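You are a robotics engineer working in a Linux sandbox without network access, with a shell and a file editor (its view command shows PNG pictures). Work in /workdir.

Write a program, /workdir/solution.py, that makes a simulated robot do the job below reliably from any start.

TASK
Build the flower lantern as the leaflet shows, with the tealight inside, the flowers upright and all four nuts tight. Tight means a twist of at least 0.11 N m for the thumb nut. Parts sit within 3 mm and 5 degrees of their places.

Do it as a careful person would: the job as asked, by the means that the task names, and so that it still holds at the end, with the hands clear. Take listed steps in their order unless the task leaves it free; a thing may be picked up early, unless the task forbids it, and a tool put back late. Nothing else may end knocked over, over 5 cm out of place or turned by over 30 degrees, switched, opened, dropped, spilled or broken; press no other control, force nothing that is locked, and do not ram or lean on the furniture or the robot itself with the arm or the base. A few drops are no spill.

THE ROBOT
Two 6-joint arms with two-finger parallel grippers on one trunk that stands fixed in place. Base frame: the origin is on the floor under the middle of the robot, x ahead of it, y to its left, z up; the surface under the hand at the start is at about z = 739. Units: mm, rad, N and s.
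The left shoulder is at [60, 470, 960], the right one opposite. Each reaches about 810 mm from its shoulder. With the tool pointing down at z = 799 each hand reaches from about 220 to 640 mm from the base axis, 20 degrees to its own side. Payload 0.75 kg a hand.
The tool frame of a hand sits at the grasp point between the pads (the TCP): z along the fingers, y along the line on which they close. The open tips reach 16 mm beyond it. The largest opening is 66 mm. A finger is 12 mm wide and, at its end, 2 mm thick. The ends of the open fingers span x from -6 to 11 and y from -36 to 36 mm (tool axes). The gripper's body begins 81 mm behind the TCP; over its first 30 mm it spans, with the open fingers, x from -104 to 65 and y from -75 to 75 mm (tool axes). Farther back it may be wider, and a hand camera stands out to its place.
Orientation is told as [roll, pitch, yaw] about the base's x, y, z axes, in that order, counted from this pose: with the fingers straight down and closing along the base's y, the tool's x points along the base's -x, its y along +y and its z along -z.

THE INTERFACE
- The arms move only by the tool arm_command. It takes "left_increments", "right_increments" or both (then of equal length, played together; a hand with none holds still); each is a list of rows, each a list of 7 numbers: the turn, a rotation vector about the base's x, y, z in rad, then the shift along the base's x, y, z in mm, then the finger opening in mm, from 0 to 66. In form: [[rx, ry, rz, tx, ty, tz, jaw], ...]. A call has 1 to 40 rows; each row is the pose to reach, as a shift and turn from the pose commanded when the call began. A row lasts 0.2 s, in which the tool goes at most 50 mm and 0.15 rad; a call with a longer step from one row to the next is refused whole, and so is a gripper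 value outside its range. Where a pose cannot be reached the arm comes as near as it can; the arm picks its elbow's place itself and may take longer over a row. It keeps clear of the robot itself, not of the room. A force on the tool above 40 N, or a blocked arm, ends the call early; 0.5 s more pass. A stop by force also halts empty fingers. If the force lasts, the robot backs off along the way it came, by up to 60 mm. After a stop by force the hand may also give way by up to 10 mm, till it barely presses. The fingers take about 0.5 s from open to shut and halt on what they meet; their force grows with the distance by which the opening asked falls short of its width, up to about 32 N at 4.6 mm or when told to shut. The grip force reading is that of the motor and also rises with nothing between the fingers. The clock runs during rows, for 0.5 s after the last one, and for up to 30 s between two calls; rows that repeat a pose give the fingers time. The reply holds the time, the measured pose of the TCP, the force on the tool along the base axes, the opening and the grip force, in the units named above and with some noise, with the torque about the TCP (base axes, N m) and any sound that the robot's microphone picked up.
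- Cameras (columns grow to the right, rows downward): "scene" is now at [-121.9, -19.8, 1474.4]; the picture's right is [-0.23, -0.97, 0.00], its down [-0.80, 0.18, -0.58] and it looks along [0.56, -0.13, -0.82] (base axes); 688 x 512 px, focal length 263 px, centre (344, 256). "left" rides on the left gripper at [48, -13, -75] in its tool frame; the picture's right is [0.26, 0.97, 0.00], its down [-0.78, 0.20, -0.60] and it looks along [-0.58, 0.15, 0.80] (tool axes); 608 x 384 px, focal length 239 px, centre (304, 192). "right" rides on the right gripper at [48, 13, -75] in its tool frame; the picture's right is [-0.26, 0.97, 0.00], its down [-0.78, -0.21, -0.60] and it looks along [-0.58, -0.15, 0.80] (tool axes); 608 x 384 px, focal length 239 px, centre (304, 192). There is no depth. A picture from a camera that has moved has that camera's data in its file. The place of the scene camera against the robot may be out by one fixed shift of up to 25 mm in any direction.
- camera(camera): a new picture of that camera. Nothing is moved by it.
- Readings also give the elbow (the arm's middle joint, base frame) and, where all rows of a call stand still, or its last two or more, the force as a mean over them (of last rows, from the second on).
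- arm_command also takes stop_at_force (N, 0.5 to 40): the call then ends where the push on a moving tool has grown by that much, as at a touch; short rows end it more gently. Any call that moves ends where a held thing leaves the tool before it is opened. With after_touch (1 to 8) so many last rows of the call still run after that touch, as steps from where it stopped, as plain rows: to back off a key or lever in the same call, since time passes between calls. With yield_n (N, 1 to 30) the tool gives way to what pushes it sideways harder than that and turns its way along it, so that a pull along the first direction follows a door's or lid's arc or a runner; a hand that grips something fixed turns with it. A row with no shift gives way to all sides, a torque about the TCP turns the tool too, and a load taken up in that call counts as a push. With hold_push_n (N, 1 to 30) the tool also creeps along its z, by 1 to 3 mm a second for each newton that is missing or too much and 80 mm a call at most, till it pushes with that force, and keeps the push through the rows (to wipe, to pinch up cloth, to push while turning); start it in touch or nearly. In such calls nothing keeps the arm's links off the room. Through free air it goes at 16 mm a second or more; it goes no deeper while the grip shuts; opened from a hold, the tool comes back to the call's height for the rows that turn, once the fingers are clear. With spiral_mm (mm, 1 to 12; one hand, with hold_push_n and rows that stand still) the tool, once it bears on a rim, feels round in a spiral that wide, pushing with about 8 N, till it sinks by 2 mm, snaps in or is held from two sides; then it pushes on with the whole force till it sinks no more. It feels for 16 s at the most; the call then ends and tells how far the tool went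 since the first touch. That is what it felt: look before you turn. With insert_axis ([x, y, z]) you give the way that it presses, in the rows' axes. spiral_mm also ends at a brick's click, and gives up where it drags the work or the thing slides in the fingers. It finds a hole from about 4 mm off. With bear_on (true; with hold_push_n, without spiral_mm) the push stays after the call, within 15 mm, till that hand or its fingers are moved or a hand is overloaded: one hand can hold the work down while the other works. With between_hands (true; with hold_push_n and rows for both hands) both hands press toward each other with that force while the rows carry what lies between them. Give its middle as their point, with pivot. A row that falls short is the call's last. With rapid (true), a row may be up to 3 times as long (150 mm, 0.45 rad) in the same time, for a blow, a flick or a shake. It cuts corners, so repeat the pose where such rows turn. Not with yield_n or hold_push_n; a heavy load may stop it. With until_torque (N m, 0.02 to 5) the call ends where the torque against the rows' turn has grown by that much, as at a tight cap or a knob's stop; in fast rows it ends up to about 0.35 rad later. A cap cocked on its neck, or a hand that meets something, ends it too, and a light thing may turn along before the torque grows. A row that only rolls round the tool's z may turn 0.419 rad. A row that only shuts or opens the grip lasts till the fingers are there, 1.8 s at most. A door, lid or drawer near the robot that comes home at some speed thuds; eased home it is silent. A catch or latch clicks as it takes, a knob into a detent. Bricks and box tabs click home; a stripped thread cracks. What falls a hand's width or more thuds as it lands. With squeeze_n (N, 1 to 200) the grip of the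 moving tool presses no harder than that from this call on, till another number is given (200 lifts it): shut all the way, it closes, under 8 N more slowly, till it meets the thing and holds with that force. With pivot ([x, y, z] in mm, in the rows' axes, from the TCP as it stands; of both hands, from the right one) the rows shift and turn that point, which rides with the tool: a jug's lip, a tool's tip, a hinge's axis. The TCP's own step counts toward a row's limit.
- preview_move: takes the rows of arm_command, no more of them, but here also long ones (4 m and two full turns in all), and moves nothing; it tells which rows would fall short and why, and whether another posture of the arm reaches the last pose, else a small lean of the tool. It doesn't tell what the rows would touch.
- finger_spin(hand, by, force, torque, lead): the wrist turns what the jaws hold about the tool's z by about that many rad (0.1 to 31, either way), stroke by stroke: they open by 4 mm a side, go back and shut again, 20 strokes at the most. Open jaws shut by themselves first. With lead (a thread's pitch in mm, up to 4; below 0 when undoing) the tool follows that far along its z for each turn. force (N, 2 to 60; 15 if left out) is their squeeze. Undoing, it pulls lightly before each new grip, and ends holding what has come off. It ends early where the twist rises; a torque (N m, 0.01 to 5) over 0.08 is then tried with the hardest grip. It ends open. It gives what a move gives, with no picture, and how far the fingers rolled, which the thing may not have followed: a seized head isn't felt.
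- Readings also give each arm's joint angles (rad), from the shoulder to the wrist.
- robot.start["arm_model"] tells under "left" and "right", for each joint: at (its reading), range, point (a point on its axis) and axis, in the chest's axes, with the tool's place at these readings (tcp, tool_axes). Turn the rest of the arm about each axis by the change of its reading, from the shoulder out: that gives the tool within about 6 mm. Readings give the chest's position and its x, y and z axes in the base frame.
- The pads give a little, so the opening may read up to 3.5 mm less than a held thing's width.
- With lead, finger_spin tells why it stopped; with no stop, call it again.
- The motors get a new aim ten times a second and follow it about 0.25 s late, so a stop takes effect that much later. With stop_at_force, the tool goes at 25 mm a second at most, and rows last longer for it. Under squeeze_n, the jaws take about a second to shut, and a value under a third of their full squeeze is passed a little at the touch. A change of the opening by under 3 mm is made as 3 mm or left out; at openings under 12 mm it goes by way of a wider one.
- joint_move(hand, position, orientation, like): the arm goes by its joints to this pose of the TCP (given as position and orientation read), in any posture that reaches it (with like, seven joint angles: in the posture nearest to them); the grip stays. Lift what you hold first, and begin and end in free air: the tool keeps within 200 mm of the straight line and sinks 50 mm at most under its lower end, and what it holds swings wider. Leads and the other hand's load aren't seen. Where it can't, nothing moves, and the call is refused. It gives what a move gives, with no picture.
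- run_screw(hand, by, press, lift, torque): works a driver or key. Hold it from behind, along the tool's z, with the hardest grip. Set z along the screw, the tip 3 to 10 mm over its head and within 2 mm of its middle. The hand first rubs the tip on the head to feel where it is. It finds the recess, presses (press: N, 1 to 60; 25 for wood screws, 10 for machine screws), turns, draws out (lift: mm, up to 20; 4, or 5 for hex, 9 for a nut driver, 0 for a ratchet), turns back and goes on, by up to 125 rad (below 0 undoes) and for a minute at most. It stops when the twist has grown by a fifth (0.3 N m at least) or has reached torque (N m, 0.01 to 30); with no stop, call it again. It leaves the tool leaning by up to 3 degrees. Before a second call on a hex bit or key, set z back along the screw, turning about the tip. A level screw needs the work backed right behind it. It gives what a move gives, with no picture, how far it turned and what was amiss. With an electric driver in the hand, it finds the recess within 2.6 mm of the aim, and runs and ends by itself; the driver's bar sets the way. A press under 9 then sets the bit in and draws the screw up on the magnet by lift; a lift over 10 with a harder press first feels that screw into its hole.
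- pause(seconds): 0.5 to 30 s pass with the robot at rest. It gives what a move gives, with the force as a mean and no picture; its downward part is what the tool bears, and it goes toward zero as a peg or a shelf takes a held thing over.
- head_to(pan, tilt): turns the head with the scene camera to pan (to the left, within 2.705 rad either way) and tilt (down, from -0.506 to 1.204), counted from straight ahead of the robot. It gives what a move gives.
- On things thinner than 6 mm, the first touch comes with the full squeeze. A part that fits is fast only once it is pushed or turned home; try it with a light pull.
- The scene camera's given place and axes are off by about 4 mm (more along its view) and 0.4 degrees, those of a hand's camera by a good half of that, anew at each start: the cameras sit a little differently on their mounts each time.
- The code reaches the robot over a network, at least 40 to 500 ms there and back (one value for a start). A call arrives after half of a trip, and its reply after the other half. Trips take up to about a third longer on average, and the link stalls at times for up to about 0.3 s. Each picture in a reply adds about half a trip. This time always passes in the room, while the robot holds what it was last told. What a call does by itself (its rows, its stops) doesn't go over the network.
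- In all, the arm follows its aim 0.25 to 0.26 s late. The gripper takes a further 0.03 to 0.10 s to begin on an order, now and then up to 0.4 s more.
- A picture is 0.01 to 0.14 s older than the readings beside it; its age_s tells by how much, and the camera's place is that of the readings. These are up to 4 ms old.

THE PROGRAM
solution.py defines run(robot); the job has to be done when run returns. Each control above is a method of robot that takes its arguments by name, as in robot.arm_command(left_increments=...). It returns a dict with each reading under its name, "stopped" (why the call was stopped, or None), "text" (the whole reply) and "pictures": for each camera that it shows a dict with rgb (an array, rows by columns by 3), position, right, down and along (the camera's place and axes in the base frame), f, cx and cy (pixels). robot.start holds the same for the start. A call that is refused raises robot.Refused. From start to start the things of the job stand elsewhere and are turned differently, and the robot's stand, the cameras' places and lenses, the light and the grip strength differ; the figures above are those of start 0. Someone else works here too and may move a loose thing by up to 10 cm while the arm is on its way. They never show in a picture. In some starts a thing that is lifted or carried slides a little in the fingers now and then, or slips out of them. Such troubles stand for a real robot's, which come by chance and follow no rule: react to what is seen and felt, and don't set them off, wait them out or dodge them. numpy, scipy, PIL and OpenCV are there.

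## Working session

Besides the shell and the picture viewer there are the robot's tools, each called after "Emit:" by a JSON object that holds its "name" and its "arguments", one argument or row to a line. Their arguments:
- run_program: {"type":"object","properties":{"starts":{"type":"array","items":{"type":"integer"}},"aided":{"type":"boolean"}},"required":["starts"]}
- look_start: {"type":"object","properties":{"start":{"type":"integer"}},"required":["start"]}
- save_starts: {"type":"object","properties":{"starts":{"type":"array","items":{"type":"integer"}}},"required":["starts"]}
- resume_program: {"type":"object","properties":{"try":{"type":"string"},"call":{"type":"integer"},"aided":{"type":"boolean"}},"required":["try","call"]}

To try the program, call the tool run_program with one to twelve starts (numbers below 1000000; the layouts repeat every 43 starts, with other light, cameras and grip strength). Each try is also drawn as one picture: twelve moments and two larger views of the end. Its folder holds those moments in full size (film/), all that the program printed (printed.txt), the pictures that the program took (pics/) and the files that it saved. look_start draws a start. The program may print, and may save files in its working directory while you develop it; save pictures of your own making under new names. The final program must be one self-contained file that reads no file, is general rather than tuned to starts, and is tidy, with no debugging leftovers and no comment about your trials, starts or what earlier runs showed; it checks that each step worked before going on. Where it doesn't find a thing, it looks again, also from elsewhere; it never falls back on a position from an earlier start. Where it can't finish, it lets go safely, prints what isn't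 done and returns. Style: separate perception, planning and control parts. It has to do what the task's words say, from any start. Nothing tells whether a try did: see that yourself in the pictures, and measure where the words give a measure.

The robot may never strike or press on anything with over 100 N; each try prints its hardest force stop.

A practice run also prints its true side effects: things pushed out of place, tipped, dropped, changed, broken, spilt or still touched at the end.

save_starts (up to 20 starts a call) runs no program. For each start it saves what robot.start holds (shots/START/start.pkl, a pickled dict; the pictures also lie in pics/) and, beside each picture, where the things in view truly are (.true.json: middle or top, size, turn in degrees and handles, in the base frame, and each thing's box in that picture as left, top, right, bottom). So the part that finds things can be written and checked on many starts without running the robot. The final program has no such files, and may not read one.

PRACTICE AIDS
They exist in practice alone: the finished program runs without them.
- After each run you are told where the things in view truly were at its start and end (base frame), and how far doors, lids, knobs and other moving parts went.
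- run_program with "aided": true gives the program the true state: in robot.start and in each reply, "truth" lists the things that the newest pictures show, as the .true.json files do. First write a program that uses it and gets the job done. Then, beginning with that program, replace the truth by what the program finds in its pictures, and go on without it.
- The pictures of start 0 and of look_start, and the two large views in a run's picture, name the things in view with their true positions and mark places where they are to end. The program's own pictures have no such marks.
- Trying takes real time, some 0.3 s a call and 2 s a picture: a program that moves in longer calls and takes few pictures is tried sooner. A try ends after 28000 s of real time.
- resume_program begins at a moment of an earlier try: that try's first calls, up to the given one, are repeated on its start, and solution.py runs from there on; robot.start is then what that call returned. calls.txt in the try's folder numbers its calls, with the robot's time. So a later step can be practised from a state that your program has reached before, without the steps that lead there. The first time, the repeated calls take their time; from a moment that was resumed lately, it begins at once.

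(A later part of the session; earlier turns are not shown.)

```bash
cd /workdir; cat dev/p3_calib.py dev/p4_fit.py dev/p5_world.py
```

```text
# ======================================================================================
# Perception: pictures and self-calibration
# ======================================================================================

def camera_pose(picture):
    u, _, vt = np.linalg.svd(np.array([picture["right"], picture["down"], picture["along"]], float).T)
    return pose(picture["position"], u @ vt)


class View:
    """A picture of a hand's camera, with the arm's posture when it was taken."""

    def __init__(self, picture, side, kinematics, opening):
        self.rgb = np.asarray(picture["rgb"], np.uint8)
        self.f = picture["f"]
        self.centre = np.array([picture["cx"], picture["cy"]]) - 0.5
        self.side, self.kinematics, self.opening = side, kinematics, opening
        self.joints = kinematics.solve(camera_pose(picture) @ inverse(kinematics.mount))
        self.balance = np.ones(3)
        self.locate()

    def locate(self):
        self.tool = self.kinematics.true_tool(self.joints)
        self.camera = self.tool @ self.kinematics.camera_in_tool()
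        self.eye = self.camera[:3, 3]

    def moved_to(self, tool):
        """The view's geometry with the tool at another pose."""
        view = copy.copy(self)
        view.free, view.tool, view.camera = self.free, tool, tool @ self.kinematics.camera_in_tool()
        view.eye = view.camera[:3, 3]
        return view

    def project(self, points):
        """Pixels of points, and how far they lie along the view."""
        local = (points - self.eye) @ self.camera[:3, :3]
        depth = local[..., 2]
        return local[..., :2] / np.maximum(depth, 1.0)[..., None] * self.f + self.centre, depth

    def shows(self, point):
        pixel, depth = self.project(point)
        return depth > 40 and sample(self.free, pixel[None, None], cv2.INTER_NEAREST)[0, 0] > 0

    def rays(self, pixels):
        flat = (np.asarray(pixels, float) - self.centre) / self.f
        return unit(np.concatenate([flat, np.ones(flat.shape[:-1] + (1,))], -1) @ self.camera[:3, :3].T)

    def uncovered(self, *loads, margin=5):
        """The pixels that the hand's own fingers and loads, points in its frame, leave free."""
        mask = np.ones(self.rgb.shape[:2], np.uint8)
        for points in (finger_corners(self.opening, -1), finger_corners(self.opening, 1), *loads):
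            pixels, depth = self.project(apply(self.tool, points))
            cv2.fillConvexPoly(mask, cv2.convexHull(pixels[depth > 8].round().astype(np.int32)), 0)
        return cv2.erode(mask, np.ones((2 * margin + 1,) * 2), borderValue=0)

    def tints(self):
        """Logarithms of red over green and of green over blue, and the brightness."""
        r, g, b = (cv2.GaussianBlur(self.rgb, (0, 0), 0.6).astype(np.float32) * self.balance + 4).transpose(2, 0, 1)
        return np.log(r / g), np.log(g / b), (r + g + b) / 3

    def colours(self):
        """How well each pixel fits each of COLOURS, from 0 to 255."""
        warm, yellow, bright = self.tints()
        red = warm - 0.55 * yellow
        above = lambda value, level, soft: np.clip(0.5 + (value - level) / soft, 0, 1)
        white = above(-np.hypot(warm, yellow), -0.2, 0.1) * above(bright, 70, 40)
        amid_white = cv2.morphologyEx(white, cv2.MORPH_CLOSE, cv2.getStructuringElement(cv2.MORPH_ELLIPSE, (17, 17)))
        maps = (above(red, 0.10, 0.08) * above(yellow, 0.03, 0.08) * above(-bright, -175, 30),
                above(red, 0.13, 0.08) * above(-yellow, -0.07, 0.08) * above(bright, 45, 20),
                above(red, 0.10, 0.08),
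                above(yellow, 0.80, 0.20) * above(-red, 0.04, 0.10),
                white,
                above(-abs(red), -0.09, 0.06) * above(-abs(yellow - 0.47), -0.24, 0.08) * above(bright, 60, 20),
                above(yellow, 0.35, 0.2) * above(warm, 0.2, 0.1) * amid_white,
                np.ones_like(red))
        return (255 * np.array(maps)).astype(np.uint8)

    def free(self):
        return self.uncovered()


def feature_tracks(views, masks):
    """Points of the room that several views show: lists of (view's index, pixel)."""
    sift = cv2.SIFT_create(1500, contrastThreshold=0.012, enable_precise_upscale=True)
    pixels, descriptors = [], []
    for view, mask in zip(views, masks):
        keys, d = sift.detectAndCompute(cv2.cvtColor(view.rgb, cv2.COLOR_RGB2GRAY), mask.astype(np.uint8))
        pixels.append(np.array([k.pt for k in keys]).reshape(-1, 2))
        descriptors.append(None if len(keys) < 10 else np.sqrt(d / d.sum(1, keepdims=True)))
    parent = {}

    def root(a):
        while parent.setdefault(a, a) != a:
            a = parent[a]
        return a

    for i, j in itertools.combinations(range(len(views)), 2):
        if descriptors[i] is None or descriptors[j] is None:
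            continue
        likeness = descriptors[i] @ descriptors[j].T
        rows = np.arange(len(likeness))
        best, second = np.argpartition(-likeness, 1, axis=1)[:, :2].T
        distinct = 1 - likeness[rows, best] < 0.6 * (1 - likeness[rows, second])
        a = rows[distinct & (likeness.argmax(0)[best] == rows)]
        if len(a) < 12:
            continue
        flat = [(pixels[k][n] - views[k].centre) / views[k].f for k, n in ((i, a), (j, best[a]))]
        _, agree = cv2.findEssentialMat(*flat, np.eye(3), cv2.RANSAC, 0.995, 0.9 / views[i].f, 300)
        if agree is not None and agree.sum() >= 11:
            for n in a[agree[:, 0] > 0]:
                parent[root((i, n))] = root((j, best[n]))
    groups = {}
    for key in list(parent):
        groups.setdefault(root(key), []).append(key)
    return [[(i, pixels[i][n]) for i, n in group] for group in groups.values()
            if len({i for i, _ in group}) == len(group)]


def triangulate(eyes, rays):
    across = np.eye(3) - rays[:, :, None] * rays[:, None, :]
    return np.linalg.solve(across.sum(0) + 1e-9 * np.eye(3), np.einsum("nij,nj->i", across, eyes))


def calibrate(views, masks):
    """Finds both arms' errors by bundle adjustment. Returns the points of the room that it used."""
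    arms = {view.side: view.kinematics for view in views}
    size = len(Kinematics.ERROR_SPREAD)
    first = {side: size * k for k, side in enumerate(arms)}
    points, seen = [], []
    for track in feature_tracks(views, masks):
        eyes = np.array([views[i].eye for i, _ in track])
        rays = np.array([views[i].rays(pixel) for i, pixel in track])
        point = triangulate(eyes, rays)
        if ((rays @ rays.T).min() < np.cos(0.12) and np.linalg.norm(point - eyes, axis=1).min() > 100
                and (unit(point - eyes) * rays).sum(1).min() > np.cos(0.15)):
            seen += [(i, len(points), *((pixel - views[i].centre) / views[i].f)) for i, pixel in track]
            points.append(point)
    if len(points) < 60:
        raise Trouble("too few features to calibrate the arms")
    points, seen = np.array(points), np.array(seen)
    of_view, of_point, measured = seen[:, 0].astype(int), seen[:, 1].astype(int), seen[:, 2:]
    firmness = np.tile(Kinematics.ERROR_SPREAD, len(arms)) ** -2.0
    for step in range(30):
        slopes = np.zeros((len(views), 6, len(firmness)))
        for view, slope in zip(views, slopes):
            view.locate()
            for k, nudge in enumerate(1e-5 * np.eye(size)):
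                nudged = view.kinematics.true_camera(view.joints, view.kinematics.errors + nudge)
                slope[:, first[view.side] + k] = difference(nudged, view.camera) / 1e-5
        cameras = np.array([view.camera for view in views])[of_view]
        lever = points[of_point] - cameras[:, :3, 3]
        local = np.einsum("nji,nj->ni", cameras[:, :3, :3], lever)
        depth = np.maximum(local[:, 2:], 20.0)
        miss = (local[:, :2] / depth - measured) * views[0].f
        by_local = np.concatenate([np.tile(np.eye(2), (len(miss), 1, 1)), -(local[:, :2] / depth)[..., None]], 2)
        by_point = by_local * (views[0].f / depth)[..., None] @ cameras[:, :3, :3].transpose(0, 2, 1)
        by_error = np.concatenate([-by_point, np.cross(by_point, lever[:, None])], 2) @ slopes[of_view]
        distance = np.linalg.norm(miss, axis=1)
        weight = 1 / (1 + (distance / max(0.6, 12 * 0.8 ** step)) ** 2) / 0.4 ** 2
        own = np.tile(np.eye(3) / 200.0 ** 2, (len(points), 1, 1))
        mixed, pull = np.zeros((len(points), len(firmness), 3)), np.zeros((len(points), 3))
        np.add.at(own, of_point, np.einsum("n,nki,nkj->nij", weight, by_point, by_point))
        np.add.at(mixed, of_point, np.einsum("n,nki,nkj->nij", weight, by_error, by_point))
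        np.add.at(pull, of_point, -np.einsum("n,nki,nk->ni", weight, by_point, miss))
        flat, flat_weight = by_error.reshape(-1, len(firmness)), np.repeat(weight, 2)
        errors = np.concatenate([arm.errors for arm in arms.values()])
        own = np.linalg.inv(own)
        carried = mixed @ own
        change = np.linalg.solve(
            flat.T * flat_weight @ flat + np.diag(firmness) - np.einsum("pik,pjk->ij", carried, mixed, optimize=True),
            -flat.T @ (flat_weight * miss.ravel()) - firmness * errors - np.einsum("pik,pk->i", carried, pull))
        points += np.einsum("pij,pj->pi", own, pull - change @ mixed)
        for side, arm in arms.items():
            arm.errors = arm.errors + change[first[side]:first[side] + size]
    for view in views:
        view.locate()
    if np.median(distance) > 1.0:
        raise Trouble("the arms could not be calibrated")
    return points[np.bincount(of_point, distance < 1.0) >= 3]


# ======================================================================================
# Perception: fitting a shape to the edges in pictures
# ======================================================================================

HUE_STRESSED = 2 * np.eye(3) - np.ones((3, 3)) / 3  # so that shadows count for less


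def spread_of(shift, turn):
    """Covariance of a pose from the deviations along and about the three axes."""
    return np.diag(np.r_[np.broadcast_to(shift, 3), np.broadcast_to(turn, 3)] ** 2.0)


def carried(spread, lever):
    """The covariance of a pose whose origin lies by lever from that of the given one."""
    transfer = np.eye(6)
    transfer[:3, 3:] = np.cross(np.eye(3), lever).T
    return transfer @ spread @ transfer.T


class Fit:
    """A fitted pose and its covariance; support is the share of the expected edges that was
    found, and seen is their length in pixels."""

    def __init__(self, T, spread, support=0.0, seen=0.0):
        self.pose, self.spread, self.support, self.seen = T, spread, support, seen


def sample(image, pixels, interpolation=cv2.INTER_LINEAR):
    pixels = pixels.astype(np.float32)
    return cv2.remap(image, pixels[..., 0], pixels[..., 1], interpolation, borderMode=cv2.BORDER_REPLICATE)


def expected_edges(shape, T, view, others, held):
    """Where the view should show edges of the shape at T (in the tool's frame if it is held):
    pixels, normals, colours, whether they are outline, lengths, and slopes by a step of T."""
    frame = view.tool if held else np.eye(4)
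    world = frame @ T
    eye = apply(inverse(world), view.eye)
    points, along, outward, colours = shape.outline(eye)
    pixels, depth = view.project(apply(world, points))
    keep = (depth > 30) & (sample(view.free, pixels[None], cv2.INTER_NEAREST)[0] > 0)
    keep[keep] = ~shape.hides(points[keep], eye)
    for other in others:
        if keep.any():
            into = inverse(other.pose)
            keep[keep] = ~other.shape.hides(apply(into @ world, points[keep]), apply(into, view.eye))
    points, along, outward, colours, pixels, depth = (a[keep] for a in (points, along, outward, colours, pixels, depth))
    way = view.project(apply(world, points + along))[0] - pixels
    normals = unit(way) @ [[0, 1], [-1, 0]]
    aside = ((view.project(apply(world, points + outward))[0] - pixels) * normals).sum(1)
    normals[aside < 0] *= -1
    slant = -(normals * (pixels - view.centre)).sum(1) / view.f
    by_shift = np.c_[normals, slant] * (view.f / depth)[:, None] @ view.camera[:3, :3].T @ frame[:3, :3]
    slopes = np.c_[by_shift, np.cross(points @ T[:3, :3].T, by_shift)]
    return pixels, normals, colours, outward.any(1), np.linalg.norm(way, axis=1) * shape.spacing, slopes


def edges_across(view, pixels, normals, colours, is_outline, reach, count):
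    """Offsets and strengths of the likeliest edges along each normal."""
    offsets = np.arange(-reach - 1.5, reach + 1.6, 0.5)
    places = pixels[:, None] + offsets[:, None] * normals[:, None]
    along = (normals @ [[0, 1], [-1, 0]])[:, None]
    image = view.rgb.astype(np.float32)
    profile = sum(sample(image, places + k * along, cv2.INTER_CUBIC) for k in (-0.9, 0, 0.9)) / 3
    change = np.linalg.norm((profile[:, 2:] - profile[:, :-2]) @ HUE_STRESSED, axis=2)
    own = np.zeros(places.shape[:2])
    for colour in np.unique(colours):
        own[colours == colour] = sample(view.colours[colour], places[colours == colour]) / 255
    before, here, after = change[:, 1:-3], change[:, 2:-2], change[:, 3:-1]
    contrast = here / (profile[:, 3:-3].mean(2) + 25)
    inner, outer = own[:, :-6], own[:, 6:]
    plain = (colours == COLOURS.index("any"))[:, None]
    suits = np.where(is_outline[:, None], inner * (1 - 0.5 * outer * ~plain), 0.6 * np.maximum(inner, outer))
    strengths = contrast ** 2 / (contrast ** 2 + 0.15 ** 2) * (0.1 + 0.9 * suits) * ((here >= before) & (here > after))
    strengths *= sample(view.free, places[:, 3:-3], cv2.INTER_NEAREST)
    peaks = offsets[3:-3] + 0.25 * (before - after) / np.minimum(before - 2 * here + after, -1e-6)
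    best = np.argsort(-strengths, axis=1)[:, :count]
    return np.take_along_axis(peaks, best, 1), np.take_along_axis(strengths, best, 1)


def group_edges(members, T, view, others, held):
    """expected_edges of several parts whose poses are given in the frame T."""
    placed, rows = [Part(member.shape, T @ member.pose) for member in members], []
    for part in placed:
        *row, slopes = expected_edges(part.shape, part.pose, view, [*others, *(p for p in placed if p is not part)], held)
        slopes[:, 3:] += np.cross(part.pose[:3, 3] - T[:3, 3], slopes[:, :3])
        rows.append((*row, slopes))
    return [np.concatenate(column) for column in zip(*rows)]


def fit_shape(shape, guess, spread, views, others=(), held=False, riders=()):
    """The pose near the guess at which the edges of the shape, and of the parts that ride on it,
    lie best on those in the views.

    A seventh unknown, by how many pixels outlines seem too wide, is fitted along.
    """
    members = [Part(shape, np.eye(4)), *riders]
    prior = np.zeros((7, 7))
    prior[:6, :6], prior[6, 6] = spread + 1e-10 * np.eye(6), 0.2 ** 2
    firmness, T = np.linalg.inv(prior), guess
    for wide in (True, False, False):
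        rows = []
        for view in views:
            pixels, normals, colours, is_outline, lengths, slopes = group_edges(members, T, view, others, held)
            if len(pixels) >= 8:
                doubt = np.sqrt(np.percentile((slopes @ spread * slopes).sum(1), 90))
                reach = np.clip(round(2.5 * doubt), 3, 28) if wide else 3
                lengths = np.minimum(lengths, 3.0)
                rows.append((np.c_[slopes, is_outline], lengths, lengths / max(6.0, lengths.sum() / 80), np.full(len(pixels), reach),
                             *edges_across(view, pixels, normals, colours, is_outline, reach, 5 if wide else 3)))
        if not rows:
            return Fit(guess, spread)
        slopes, lengths, weights, reach, peaks, strengths = (np.concatenate(column) for column in zip(*rows))
        back = np.r_[difference(guess, T), 0]
        steps, blurs = np.zeros((1, 7)), (0.9, 0.7, 0.6, 0.6)

        def matches(blur):
            misses = peaks.astype(np.float32) - (steps @ slopes.T).astype(np.float32)[..., None]
            return strengths.astype(np.float32) * np.exp(-0.5 * np.minimum((misses / np.float32(blur)) ** 2, 50))

        def best(blur, count):
            gain = np.log1p(matches(blur).max(2) / 0.2) @ weights
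            return steps[np.argsort(0.5 * ((steps - back) @ firmness * (steps - back)).sum(1) - gain)[:count]]

        if wide:
            blur = max(1.0, np.median(reach) / 6)
            draws = np.random.default_rng(0).normal(size=(int(np.clip(4e5 / len(peaks), 60, 40 * np.median(reach))), 7))
            steps = np.vstack([steps, 1.2 * draws @ np.linalg.cholesky(prior).T])
            steps, blurs = best(blur, 10), np.geomspace(blur, 0.7, 8)
        for blur in blurs:
            shares = matches(blur)
            shares = shares / (shares.sum(2, keepdims=True) + 0.15) * (weights / (0.6 * blur) ** 2)[:, None]
            normal = (slopes.T * shares.sum(2)[:, None]) @ slopes + firmness
            steps = np.linalg.solve(normal, ((shares * peaks).sum(2) @ slopes + firmness @ back)[..., None])[..., 0]
        steps = best(0.7, 1)
        T = moved(T, steps[0, :6])
    found = np.minimum(matches(0.8)[0].max(1) / 0.4, 1)
    counts = lengths * (0.4 + 0.6 * slopes[:, 6])
    return Fit(T, np.linalg.inv(normal[0])[:6, :6], found @ counts / counts.sum(), lengths.sum())


def fit_held(shape, held, view, pivoted=False):
    """Fits a part in the tool's frame; between the pads it may have slid down, or turned if it was pushed."""
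    pads = np.array([2.0, 0.0, 8.0])
    down = unit(-view.tool[2, :3] * [1, 0, 1])
    spread = spread_of([0.5, 0.3, 0.5], [0.004, 0.03 if pivoted else 0.003 if shape is NUT else 0.015, 0.004 if shape is PANE else 0.02])
    spread[:3, :3] += 2.5 ** 2 * np.outer(down, down)
    best = None
    for turn, slide in itertools.product((0, -0.1, 0.1, -0.2, 0.2) if pivoted else (0,), (0, 6, 12)):
        guess = pose(pads + slide * down, rot_y(turn)) @ pose(-pads) @ held
        fit = fit_shape(shape, guess, carried(spread, guess[:3, 3] - pads), [view], held=True)
        if best is None or fit.support > best.support + 0.08:
            best = fit
        if best.support > 0.9:
            break
    return best


# ======================================================================================
# What is known of the bench
# ======================================================================================

TABLE = 739.0
RACK = Shape("rack", "tan", 4.0, 2).block((52, 18, 13)).finish()
POST_TOP = POCKET_FLOOR + POST_HEIGHT

# Where the parts belong, in the base's frame, in the leaflet's order.
SEATS = {
    TEALIGHT: [pose(UP * BASE_TOP)],
    POST: [pose(place + UP * POCKET_FLOOR) for place in ROD_PLACES],
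    PANE: [standing(0, 0, BASE_TOP, k * np.pi / 2) @ pose((0, 40, 0)) for k in range(4)],
    ROOF: [pose(UP * POST_TOP)],
    NUT: [pose(place + UP * (POST_TOP + ROOF_PLATE)) for place in ROD_PLACES],
}
# How far above its seat a part first meets what guides it there.
ENTRY = {TEALIGHT: RING_TOP - BASE_TOP, POST: ROD_TOP - POCKET_FLOOR, PANE: POST_TOP - BASE_TOP,
         ROOF: ROD_TOP - POST_TOP, NUT: ROD_TOP - POST_TOP - ROOF_PLATE}


def steps_from(shape):
    return list(SEATS)[list(SEATS).index(shape):]


class Part:
    """A thing at its pose; seat is its number among SEATS once it is built in."""

    def __init__(self, shape, T):
        self.shape, self.pose, self.seat = shape, T, None
        self.tight = self.retried = False

    @property
    def middle(self):
        return apply(self.pose, self.shape.middle)

    @property
    def skin(self):
        return apply(self.pose, self.shape.skin)


class Bench:
    """The board, the parts and the panes' racks."""

    def __init__(self):
        self.board = pose((450, 0, TABLE + BOARD_SIZE[2]))  # the middle of its top, until it is found
        self.base = Part(BASE, self.board)
        self.parts, self.racks = [self.base], []

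    @property
    def level(self):
        return self.board[2, 3]

    def loose(self, shape=None):
        return [part for part in self.parts if shape in (None, part.shape) and part.seat is None]

    def built(self, shape=None):
        return [part for part in self.parts if shape in (None, part.shape) and part.seat is not None]

    def lantern(self):
        return [self.base, *self.built()]

    def open_seats(self, shape):
        return [k for k in range(len(SEATS[shape])) if k not in [part.seat for part in self.built(shape)]]

    def missing(self, shape):
        return len(SEATS[shape]) - sum(part.shape is shape for part in self.parts)

    def due(self):
        """The shape that is to be built in next, or None."""
        return next((shape for shape in SEATS if self.open_seats(shape)), None)

    def riders(self):
        """The parts that are built in, with their poses in the base's frame."""
        return [Part(part.shape, inverse(self.base.pose) @ part.pose) for part in self.built()]

    def seat_pose(self, shape, seat):
        return self.base.pose @ SEATS[shape][seat]

    def others(self, *parts):
        return [part for part in self.parts + self.racks if part not in parts]

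    def move_base(self, T):
        change, self.base.pose = T @ inverse(self.base.pose), T
        for part in self.built():
            part.pose = change @ part.pose

    def beyond_edge(self, points):
        """How far points lie outside the board's outline."""
        return (abs(apply(inverse(self.board), points)[..., :2]) - BOARD_SIZE[:2] / 2).max(-1)

    def outward(self, point):
        """The direction in which the board's nearest edge faces."""
        local = apply(inverse(self.board), point)[:2]
        axis = np.argmax(abs(local) - BOARD_SIZE[:2] / 2)
        return self.board[:3, axis] * np.sign(local[axis])

    def height_over_ground(self, points):
        """The distance of points from the board or the table."""
        over = points[..., 2] - self.level
        return np.minimum(np.maximum(over, self.beyond_edge(points)), over + BOARD_SIZE[2])

    def ceiling(self):
        """The height above which all is clear."""
        return max([self.level + ROD_TOP] + [part.pose[2, 3] + part.shape.height for part in self.built()]) + 18
```

```bash
cd /workdir; cat dev/p6_plan.py
```

```text
# ======================================================================================
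# Planning: hands, grips, places and ways
# ======================================================================================

HAND_BLOCKS = (box((-25, 25), (-75, 75), (-100, -73)),     # the fingers' rail
               box((40, 65), (-33, 33), (-115, -72)),      # the camera
               box((-110, 65), (-28, 28), (-140, -93)),    # the brackets
               box((-35, 35), (-35, 35), (-240, -100)))    # the wrist
LEAST_JOINTS = np.array([-2.0, -1.6, 0.1, -2.6, 0.3, -2.9])
MOST_JOINTS = np.array([2.0, 1.215, 2.9, 2.6, 2.1, 2.9])
WRIST_REACH = 592.0
DECK_FRONT, DECK_TOP = 194.0, 836.0  # the platform on which the arms stand, with a margin
STAND_OFF = 45.0  # from where a thing is looked at before it is gripped
LIFT = 25.0
RELEASE = 10.0    # by how much the fingers open to let go
BASE_GYRATION = 50.0  # the radius at which the board's friction on the base acts


@functools.lru_cache
def hand_model(opening):
    """The planes of the hand's convex pieces, and points along their edges."""
    fingers = [finger_corners(opening, sign) for sign in (-1, 1)]
    halfway = [np.unique((corners[:, None] + corners).reshape(-1, 3) / 2, axis=0) for corners in HAND_BLOCKS]
    return [convex(corners) for corners in (*fingers, *HAND_BLOCKS)], np.vstack(fingers + halfway)


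class Grip:
    """A way to hold a shape: the tool's pose in the shape's frame, and the width between the pads."""

    def __init__(self, point, in_tool, width, tilt, yaw=0.0, gap=9.0):
        self.tool = pose(point, tool_axes(0, -tilt, yaw)) @ pose(-np.array(in_tool, float))
        self.held = inverse(self.tool)
        self.point, self.width, self.tilt = point, width, tilt
        self.opening = min(FULL_OPENING, width + 2 * gap)


def tilts(least, most):
    return np.radians([t for t in (*range(-90, -10, 10), *range(-10, 30, 5), *range(30, 91, 10)) if least <= t <= most])


GRIPS = {
    POST: [Grip(UP * (POST_HEIGHT - 15), (2, 0, 4 if abs(t) < 0.65 else 11), POST_WIDTH, t) for t in tilts(-60, 60)],
    PANE: [Grip(UP * (PANE_HEIGHT - 12), (2, 0, 2 if abs(t) < 0.3 else 7), PANE_THICKNESS, t) for t in tilts(-30, 30)],
    ROOF: [Grip(UP * 22, (1, 0, 6), 2 * KNOB_RADIUS, t, yaw) for t in tilts(0, 30) for yaw in np.arange(4) * np.pi / 8],
    NUT: [Grip(UP * NUT_HEIGHT / 2, (0, 0, 12.5), 2 * NUT_RADIUS, t, gap=7) for t in tilts(-80, 80)],
    TEALIGHT: [Grip(UP * 15, (1.5, 0, 11), 2 * TEALIGHT_RADIUS, t) for t in tilts(-90, 90)],
}
MOST_TILT = {TEALIGHT: 0.1, POST: 0.6, PANE: 0.6, ROOF: 0.6, NUT: 0.0}
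BUILDING_GRIPS = {shape: [grip for grip in grips if abs(grip.tilt) <= MOST_TILT[shape]] for shape, grips in GRIPS.items()}


def as_released(shape, held):
    """The pose, over its place on the board, in which a held part is let go: a round one that
    is held at a steep angle is left to tip onto its foot."""
    tilt = np.arctan2(-held[2, 0], -held[2, 2])
    if shape.turns or abs(tilt) < 0.6:
        return np.eye(4)
    axes = rot_y(-np.sign(tilt) * min(abs(tilt) - 0.45, 0.6))
    return pose([*(shape.middle - axes @ shape.middle)[:2], resting(shape, axes, 0)], axes)


def trailing(T, grip, step):
    """The pose of the base at T once it has been dragged by step; held by a round rod, it swings into line."""
    for _ in range(8):
        swing = np.cross(T[:3, :3] @ grip.point, step / 8)[2] / BASE_GYRATION ** 2 if grip.width == ROD_WIDTH else 0.0
        T = standing(*(T[:3, 3] + step / 8), yaw_of(T) + swing)
    return T


def meets_deck(T, opening):
    points = apply(T, hand_model(round(opening))[1])
    return ((points[:, 0] < DECK_FRONT) & (points[:, 2] < DECK_TOP)).any()


def backed(T, distance):
    return T @ pose((0, 0, -distance))


def wrists(tools):
    return tools[..., :3, 3] - Kinematics.HAND * tools[..., :3, 2]


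def stretch_cost(distance, limit=WRIST_REACH):
    return np.where(distance < limit, (np.maximum(distance - 545, 0) / 25) ** 2, np.inf)


def lean_cost(tools):
    lean = np.arccos(np.clip(-tools[..., 2, 2], -1, 1))
    return np.where(lean < 1.1, (lean / 0.4) ** 2, np.inf)


class Planner:
    """Chooses hands, grips, places and ways; a cost of infinity stands for impossible."""

    def __init__(self, bench, kinematics):
        self.bench, self.kinematics = bench, kinematics

    def shoulder(self, side):
        return apply(self.kinematics[side].stand, self.kinematics[side].shoulder)

    def stretch(self, side, points):
        return np.linalg.norm(points - self.shoulder(side), axis=-1)

    def obstacles(self, *without):
        return np.vstack([part.skin for part in self.bench.others(*without)])

    def clearance(self, T, opening, obstacles):
        """How far the hand at T stays from the obstacles' points, the ground and the leaflet."""
        solids, corners = hand_model(round(opening))
        corners = apply(T, corners)
        on_board = apply(inverse(self.bench.board), corners)
        behind = BOARD_SIZE[0] / 2 + 45 + 0.5 * on_board[:, 2].clip(0) - on_board[:, 0]
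        least = min(behind.min(), 3 * self.bench.height_over_ground(corners).min())
        points = obstacles[(obstacles > corners.min(0) - [20, 20, 0.5]).all(1) & (obstacles < corners.max(0) + 20).all(1)]
        if len(points):
            points = apply(inverse(T), points)
            least = min(least, *(outside_by(planes, points).min() for planes in solids))
        return least

    def posture_cost(self, side, T, opening):
        """The hand has to be clear of the deck both where it is and where the robot reads it to be."""
        q = self.kinematics[side].reading_for(T)
        if q is None or (q < LEAST_JOINTS).any() or (q > MOST_JOINTS).any():
            return np.inf
        if meets_deck(raised(T, 4), opening) or meets_deck(self.kinematics[side].forward(q), opening):
            return np.inf
        return 0.15 * q[5] ** 2 + 0.3 * q[3] ** 2 + (max(q[1] - 1.12, 0) / 0.02) ** 2

    def rough_costs(self, side, tools, shifts, back):
        """The cost of reaching the tool poses, also shifted by each of the shifts and backed by back."""
        points = [wrists(tools), wrists(backed(tools, back)), *(wrists(tools) + shift for shift in shifts)]
        return stretch_cost(self.stretch(side, np.array(points)).max(0)) + lean_cost(tools)

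    def best_tool(self, side, tools, shifts, opening, obstacles, back=0.0):
        """The cost of the cheapest of the tool poses, and that pose."""
        costs, best = self.rough_costs(side, tools, shifts, back), (np.inf, None)
        for k in np.argsort(costs):
            if costs[k] >= best[0]:
                break
            cost = costs[k] + max(self.posture_cost(side, T, opening) for T in (tools[k], backed(tools[k], back), shifted(tools[k], shifts[-1])))
            if cost < best[0]:
                room = min(self.clearance(backed(tools[k], d), opening, obstacles) for d in {0, back / 2, back})
                cost += (6 / room) ** 2 if room > 1.5 else np.inf
                if cost < best[0]:
                    best = cost, tools[k]
        return best

    def taking(self, side, part, grip, obstacles):
        """The cost of taking a part with a grip, and the tool's pose for it."""
        tools = part.pose @ symmetries(part.shape) @ grip.tool
        return self.best_tool(side, tools, [LIFT * UP], grip.opening, obstacles, STAND_OFF)

    def putting(self, side, shape, places, held, width, obstacles, lift=LIFT):
        """The cost of putting a shape, at held in the tool's frame, on the best of the places."""
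        tools = np.vstack([place @ symmetries(shape, True) @ as_released(shape, held) @ inverse(held) for place in places])
        return self.best_tool(side, tools, [lift * UP], width + RELEASE, obstacles)

    def building(self, side, shape, seat, held, width, obstacles):
        """The cost of filling a seat, and the tool's pose there."""
        return self.putting(side, shape, [self.bench.seat_pose(shape, seat)], held, width, obstacles, ENTRY[shape] + 12)

    def building_options(self, shape):
        """For each open seat, the hardest first, the (cost, side, grip) with which it can be filled."""
        obstacles, options = self.obstacles(), {}
        for seat in self.bench.open_seats(shape):
            ways = [(self.building(side, shape, seat, grip.held, grip.width, obstacles)[0], side, grip)
                    for side in SIDES for grip in BUILDING_GRIPS[shape]]
            options[seat] = sorted((way for way in ways if way[0] < np.inf), key=lambda way: way[0])
        return dict(sorted(options.items(), key=lambda item: -item[1][0][0] if item[1] else 0))

    def direct(self, parts, ways):
        """The cheapest (part, side, grip) that takes one of the parts in one of the ways, or None."""
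        best = np.inf, None
        for part in parts:
            obstacles = self.obstacles(part)
            for cost, side, grip in ways:
                if cost < best[0]:
                    cost += self.taking(side, part, grip, obstacles)[0]
                    if cost < best[0]:
                        best = cost, (part, side, grip)
        return best[1]

    def spots(self, shape, points, avoided=()):
        """Places for a shape that are clear of the points, and the cost of their crowding, which is high among
        the avoided points. The roof lies square to the board; round things may also stand just beside it."""
        bench = self.bench
        places = box(np.arange(-135, 136, 15), np.arange(-300, 301, 15), (0,))
        if not shape.turns:
            beside = BOARD_SIZE[1] / 2 + shape.radius + 30
            places = np.vstack([places, box(np.arange(-120, 61, 15), (-beside, beside), (-BOARD_SIZE[2],))])
        size, norm = (ROOF_SIDE / 2, np.inf) if shape is ROOF else (shape.radius, 2)
        room, tall_room, later_room = (KDTree(apply(inverse(bench.board), p)[:, :2]).query(places[:, :2], p=norm)[0] - size
                                       for p in (points, points[points[:, 2] > bench.level + 60], np.reshape(avoided, (-1, 3))))
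        off_board, places = places[:, 2] < 0, apply(bench.board, places)
        free = (room > 12) & (off_board | (bench.beyond_edge(places) < -min(size + 4.5, 30)))
        costs = (20 / room.clip(1)) ** 2 + (70 / (tall_room + size).clip(1)) ** 2 + 10 * (later_room < 12) + 2 * off_board
        return places[free], costs[free]

    def reach_costs(self, side, places, shape, held, limit):
        """Roughly the cost of having a part at the places, with the hand leaning the best way."""
        tool = as_released(shape, held) @ inverse(held)
        wrist, away = wrists(tool), places - self.shoulder(side)
        distance = np.hypot(np.hypot(away[:, 0], away[:, 1]) - np.hypot(*wrist[:2]), away[:, 2] + wrist[2] + LIFT)
        return stretch_cost(distance, limit) + lean_cost(tool)

    def setting_down(self, part, holds, users, reserved=np.zeros((0, 3)), avoided=()):
        """The cheapest (cost, index of the hold, place) to set a part down from one of the holds
        (cost, side, held, width), if possible where one of the users (side, grip) can take it."""
        shape, obstacles, best = part.shape, self.obstacles(part), (np.inf, None, None)
        places, crowding = self.spots(shape, np.vstack([obstacles, reserved]), avoided)
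        later = np.min([self.reach_costs(side, places, shape, grip.held, np.inf) for side, grip in users], 0)
        costs = np.array([cost + self.reach_costs(side, places, shape, held, WRIST_REACH) for cost, side, held, _ in holds])
        yaws = yaw_of(self.bench.board) + np.arange(4 if shape is POST else 1) * np.pi / 8
        for k in np.argsort(costs.min(0) + crowding + later)[:80]:
            if costs[:, k].min() + crowding[k] + later[k] >= best[0] - 2:
                break
            for index, yaw in itertools.product(np.argsort(costs[:, k])[:4], yaws):
                cost, side, held, width = holds[index]
                there = Part(shape, standing(*places[k], yaw))
                cost += crowding[k] + self.putting(side, shape, [there.pose], held, width, obstacles)[0]
                if cost < best[0]:
                    cost += min(later[k] + 15, *(self.taking(user, there, grip, obstacles)[0] for user, grip in users))
                    best = min(best, (cost, index, there.pose), key=lambda plan: plan[0])
        return best

    def takes(self, part, *without):
        """The (cost, side, grip) with which a part can be taken, were some others not there."""
        obstacles = self.obstacles(part, *without)
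        takes = ((self.taking(side, part, grip, obstacles)[0], side, grip) for side in SIDES for grip in GRIPS[part.shape])
        return (take for take in takes if take[0] < np.inf)

    def shifting(self, part, users, reserved, avoided):
        """The cheapest (cost, part, side, grip, place) to take a part and set it down, see setting_down."""
        takes = list(self.takes(part))
        holds = [(cost, side, grip.held, grip.width) for cost, side, grip in takes]
        cost, index, place = self.setting_down(part, holds, users, reserved, avoided) if takes else (np.inf, None, None)
        return (cost, part, *takes[index][1:], place) if cost < np.inf else (np.inf, part, None, None, None)

    def hindering(self, part):
        """The fewest loose neighbours that keep the hands from a part."""
        near = [other for other in self.bench.loose() if other.shape not in (BASE, PANE) and other is not part
                and np.linalg.norm(other.middle - part.middle) < 160]
        groups = (group for count in range(3) for group in itertools.combinations(near, count))
        return next((group for group in groups if any(self.takes(part, *group))), ())

    def handles(self):
        """The grips by which the lantern can be dragged, in lists of one width."""
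        bench, leans = self.bench, np.radians(np.arange(-40, 41, 10))
        if bench.built(ROOF):
            return [[Grip(UP * (POST_TOP + 22), (1, 0, 6), 2 * KNOB_RADIUS, t, k * np.pi / 8) for t in tilts(0, 30) for k in range(16)]]
        handles = []
        for seat, place in enumerate(ROD_PLACES):
            kinds = [(65, 4, ROD_WIDTH, 16) if seat in bench.open_seats(POST) else (85, 4, POST_WIDTH, 4)]
            for height, depth, width, turns in kinds + [(ROD_TOP - 5, 12, ROD_WIDTH, 16)] * bool(bench.built(PANE)):
                handles.append([Grip(place + UP * height, (2, 0, depth), width, t, 2 * np.pi * k / turns) for t in leans for k in range(turns)])
        return handles

    def dragging(self, route):
        """The (side, grip, route) to drag the lantern along the route, or along as much of it as can be."""
        base, lantern = self.bench.base.pose, self.bench.lantern()
        own, passed = self.obstacles(*self.bench.others(*lantern)), self.obstacles(*lantern)[::5]
        own, passed = (points[points[:, 2] > self.bench.level + 35] for points in (own, passed))
        while len(route) > 1:
            options = []
            for grips in self.handles():
                poses = list(itertools.accumulate(np.diff(route, axis=0), lambda T, step: trailing(T, grips[0], step), initial=base))
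                shifts = np.array([apply(T, grips[0].point) for T in poses]) - apply(base, grips[0].point)
                swing = np.ptp(np.unwrap([yaw_of(T) for T in poses]))
                leading = unit(base[:2, :3] @ grips[0].point) @ unit(route[-1, :2])
                obstacles = np.vstack([own, *(np.vstack([passed, apply(T @ inverse(base), own[::5])]) - shift for T, shift in zip(poses, shifts))])
                tools = base @ np.array([grip.tool for grip in grips])
                for side in SIDES if swing < 1.9 else ():
                    cost, tool = self.best_tool(side, tools, shifts + LIFT * UP, grips[0].opening, obstacles, STAND_OFF)
                    if tool is not None:
                        options.append((cost - leading + 2 * swing ** 2, side, grips[abs(tools - tool).sum((1, 2)).argmin()]))
            if options:
                return (*min(options, key=lambda option: option[0])[1:], route)
            route = route[:len(route) * 3 // 4]
        raise Trouble("the lantern can't be dragged")

    def aloft(self, side, T, load):
        """T raised till the hand and load, points in its frame, are over all on the bench, and
        drawn toward the shoulder as far as that needs."""
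        lowest = apply(T, np.vstack([hand_model(round(FULL_OPENING))[1], load]))[:, 2].min()
        T = raised(T, max(0, self.bench.ceiling() - lowest))
        inward = unit((self.shoulder(side) - wrists(T)) * [1, 1, 0])
        while self.stretch(side, wrists(T)) > WRIST_REACH + 4:
            T = shifted(T, 2 * inward)
        return T

    def way(self, side, start, goal, load):
        """Tool poses that lead from start to goal: up, across and down, unless it is near."""
        step = difference(goal, start)
        if np.hypot(*step[:2]) < 12 and np.linalg.norm(step[3:]) < 0.12:
            return between(start, goal)
        kinematics = self.kinematics[side]
        up, over = (self.aloft(side, T, load) for T in (start, goal))
        a, b = (kinematics.reading_for(T) for T in (up, over))
        across = [self.aloft(side, kinematics.true_tool(q), load) for q in np.linspace(a, b, 2 + int(abs(b - a).max() / 0.15))]
        return between(start, up) + across[1:] + between(over, goal)


# ======================================================================================
# Planning: where the lantern stands
# ======================================================================================

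class Sites:
    """The arms reach over the lantern only on some of the board. This plans, on a grid of shifts
    from its present place, where it stands for each of the leaflet's steps that are left."""

    GRID = 20.0
    SHIFT_COST = 3.0        # of moving the lantern or another part
    OUT_OF_REACH = 70.0     # the cost of a seat that has to be filled with the lantern elsewhere
    PASSING, STANDING = 16.0, 45.0  # the room that it needs from loose parts

    def __init__(self, planner, stay=True):
        self.planner, self.bench = planner, planner.bench
        self.base = self.bench.base.pose
        shifts = box(np.arange(-300, 301, self.GRID), np.arange(-600, 601, self.GRID), (0,))
        self.shifts = shifts[np.argsort(np.linalg.norm(shifts, axis=1))]
        room = np.minimum(-self.bench.beyond_edge(self.base[:3, 3] + self.shifts) - 62,
                          np.min([self.gaps(part.skin[::9], True) for part in self.bench.racks + self.bench.loose(PANE)], 0) - 20)
        allowed = room >= min(0, room[0] - 2)
        self.shifts, self.cramped = self.shifts[allowed], -0.2 * room[allowed].clip(max=0)
        self.cramped += 100 * (not stay) * (np.linalg.norm(self.shifts, axis=1) < 50)
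        self.margin = 7.0 * self.shifts.any(1)  # a move doesn't end exactly where it should
        self.gap_to = {part: self.gaps(part.skin[::5], part.shape is POST) for part in self.bench.loose() if part.shape not in (BASE, PANE)}
        self.clearing = {part: self.SHIFT_COST * (50 if not any(planner.takes(part)) else 2 if part.shape.turns else 1) for part in self.gap_to}
        self.costs = {shape: self.step_costs(shape) for shape in steps_from(self.bench.due())}
        self.routes = self.plan()
        self.next_route = self.routes[self.bench.due()]

    def gaps(self, points, swinging=False):
        """How far the nearest of the points lies outside the base's outline, at each shift."""
        tree, shifts = KDTree(apply(inverse(self.base), points)[:, :2]), (self.shifts @ self.base[:3, :3])[:, :2]
        gaps = tree.query(shifts, p=np.inf)[0] - BASE_SIDE / 2
        return np.minimum(gaps, tree.query(shifts)[0] - BASE.radius + 10) if swinging else gaps

    def filling_costs(self, side, shape, seat, grip, lantern):
        """The cost of filling a seat, at each shift."""
        tools = self.bench.seat_pose(shape, seat) @ symmetries(shape, True) @ grip.tool
        distance = self.planner.stretch(side, wrists(tools) + UP * (ENTRY[shape] + 12) + self.shifts[:, None])
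        costs = np.where(distance + self.margin[:, None] < WRIST_REACH, (np.maximum(distance - 565, 0) / 18) ** 2, np.inf) + 0.1 * lean_cost(tools)
        clear = [np.isfinite(costs[:, k]).any() and self.planner.clearance(T, grip.width + RELEASE, lantern) > 3 for k, T in enumerate(tools)]
        return costs[:, clear].min(1, initial=np.inf)

    def fetching_costs(self, side, part, grip):
        """The cost of taking a part from beside the lantern, at each shift."""
        tools = part.pose @ symmetries(part.shape, tilt_of(part.pose) < 1) @ grip.tool
        costs = np.full(len(self.shifts), np.inf)
        for T, cost in zip(tools, self.planner.rough_costs(side, tools, [LIFT * UP], STAND_OFF)):
            if cost < np.inf:
                points = apply(T, hand_model(round(grip.opening))[1])
                costs = np.minimum(costs, np.where(self.gaps(points[points[:, 2] < self.bench.level + ROD_TOP + 4]) > self.margin - 7, 0.1 * cost, np.inf))
        return costs

    def relay_costs(self, side, part):
        """The cost of shifting a part to where a hand can take it to build it in, at each shift."""
        planner, shape = self.planner, part.shape
        staying = [other for other in self.gap_to if other is not part and other.shape in steps_from(shape)] + self.bench.racks
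        places, costs = planner.spots(shape, np.vstack([other.skin[::5] for other in staying] or [np.zeros((0, 3))]))
        takes = [planner.reach_costs(taker, places, shape, grip.held, WRIST_REACH - 8) for taker in SIDES for grip in GRIPS[shape][::2]
                 if planner.rough_costs(taker, part.pose @ symmetries(shape) @ grip.tool, [LIFT * UP], STAND_OFF).min() < np.inf]
        costs = costs + np.min(takes or [np.full(len(places), np.inf)], 0)
        costs += np.min([planner.reach_costs(side, places, shape, grip.held, WRIST_REACH - 8) for grip in BUILDING_GRIPS[shape]], 0)
        away = (places - self.base[:3, 3] - self.shifts[:, None]) @ self.base[:3, :2]
        clear = abs(away).max(2) - BASE_SIDE / 2 > max(65, shape.radius + 15) + self.margin[:, None]
        return self.SHIFT_COST + np.where(clear, 0.3 * costs, np.inf).min(1, initial=40)

    def step_costs(self, shape):
        """The cost of building in what is left of a shape, at each shift."""
        bench = self.bench
        earlier = [other for other in SEATS if other not in steps_from(shape)]
        lantern = np.vstack([bench.base.skin, *(apply(self.base @ seat, other.skin) for other in earlier for seat in SEATS[other])])
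        seats, parts = bench.open_seats(shape), bench.loose(shape)
        table = np.full((len(seats), len(seats), len(self.shifts)), np.inf)
        for side in SIDES:
            relays = [np.inf if shape is PANE else self.relay_costs(side, part) for part in parts]
            for grip in BUILDING_GRIPS[shape]:
                filling = np.array([self.filling_costs(side, shape, seat, grip, lantern) for seat in seats])
                fetching = np.zeros_like(filling)
                for row, part, relay in zip(fetching, parts, relays):
                    row += np.minimum(relay, self.fetching_costs(side, part, grip))
                table = np.minimum(table, fetching[:, None] + filling)
        orders = itertools.permutations(range(len(seats)))
        return np.min([table[range(len(seats)), order].clip(max=self.OUT_OF_REACH).sum(0) for order in orders], 0)

    def hems_in(self, part):
        """At each shift, whether a part has to be cleared away before the lantern is moved there."""
        return self.gap_to[part] < (self.PASSING if part.shape is ROOF else self.STANDING)

    def move_costs(self, shape):
        """The cost of moving the lantern from each shift to each before a step, and the shift passed last on the way."""
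        lengths = np.linalg.norm(self.shifts[:, None] - self.shifts, axis=2)
        late = PANE not in steps_from(shape) or self.bench.built(PANE)
        steps, arriving = lengths / 300, np.full(len(lengths), self.SHIFT_COST * (4 if late else 1))
        for part, gap in self.gap_to.items():
            if part.shape in steps_from(shape):
                hit = gap < min(self.PASSING, gap[0] - 1)
                steps += self.clearing[part] * np.outer(~hit, hit)
                arriving += self.clearing[part] * (self.hems_in(part) & ~hit)
        costs, before = dijkstra(np.where(lengths < 1.5 * self.GRID, steps, 0), return_predecessors=True)
        return (costs + arriving) * (lengths > 0), before

    def plan(self):
        """For each shape that is left, the indices of the shifts along which the lantern moves before it is built in."""
        value, choices = 0, []
        for shape in reversed(steps_from(self.bench.due())):
            costs, before = self.move_costs(shape)
            costs += value + self.costs[shape] + self.cramped
            value = costs.min(1)
            choices.insert(0, (shape, costs.argmin(1), before))
        here, routes = 0, {}
        for shape, goals, before in choices:
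            route = [goals[here]]
            while route[0] != here:
                route.insert(0, before[here, route[0]])
            here, routes[shape] = route[-1], route
        log("sites %.1f" % value[0], [tuple((self.base[:2, 3] + self.shifts[r[-1]][:2]).round().astype(int).tolist()) for r in routes.values()])
        return routes

    def hopeless(self):
        shape = self.bench.due()
        return self.costs[shape].min() >= self.OUT_OF_REACH * len(self.bench.open_seats(shape))

    def blockers(self):
        """The loose parts that are in the way of the next move."""
        route = self.next_route
        return [part for part, gap in self.gap_to.items()
                if gap[route[1:]].min() < min(self.PASSING, gap[0] - 1) or self.hems_in(part)[route[-1]]]

    def users(self, shape):
        """The (side, grip) that are likely to build in a shape."""
        place = self.base[:3, 3] + self.shifts[self.routes[shape][-1]]
        distances = {side: self.planner.stretch(side, place) for side in SIDES}
        return [(side, grip) for side in SIDES if distances[side] < min(distances.values()) + 40 for grip in BUILDING_GRIPS[shape][::2]]

    def swept(self, route, shape):
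        """Points that mark the room which the lantern needs from a shape, along a route and at its end."""
        outline = box(*[np.linspace(-BASE_SIDE / 2, BASE_SIDE / 2, 13)] * 2, (0,))
        return np.vstack([*(apply(self.base, 1.15 * outline) + self.shifts[k] for k in route),
                          apply(self.base, (1.65 if len(route) > 1 and shape is not ROOF else 1) * outline) + self.shifts[route[-1]],
                          apply(self.base, outline) + self.shifts[route[-1]] + UP * ROD_TOP])

    def shifting(self, part, users=None, keep_clear=()):
        """Planner.shifting to a place that the lantern doesn't need, nor the hands to get at some other parts."""
        routes = [route for shape, route in self.routes.items() if part.shape in steps_from(shape)]
        reserved, avoided = ([self.swept(route, part.shape) for route in chosen] for chosen in (routes[:1], routes))
        reserved += [other.middle + radius * ring_directions(24) for other in keep_clear for radius in range(20, 141, 20)]
        return self.planner.shifting(part, users or self.users(part.shape), np.vstack(reserved), np.vstack(avoided))
```

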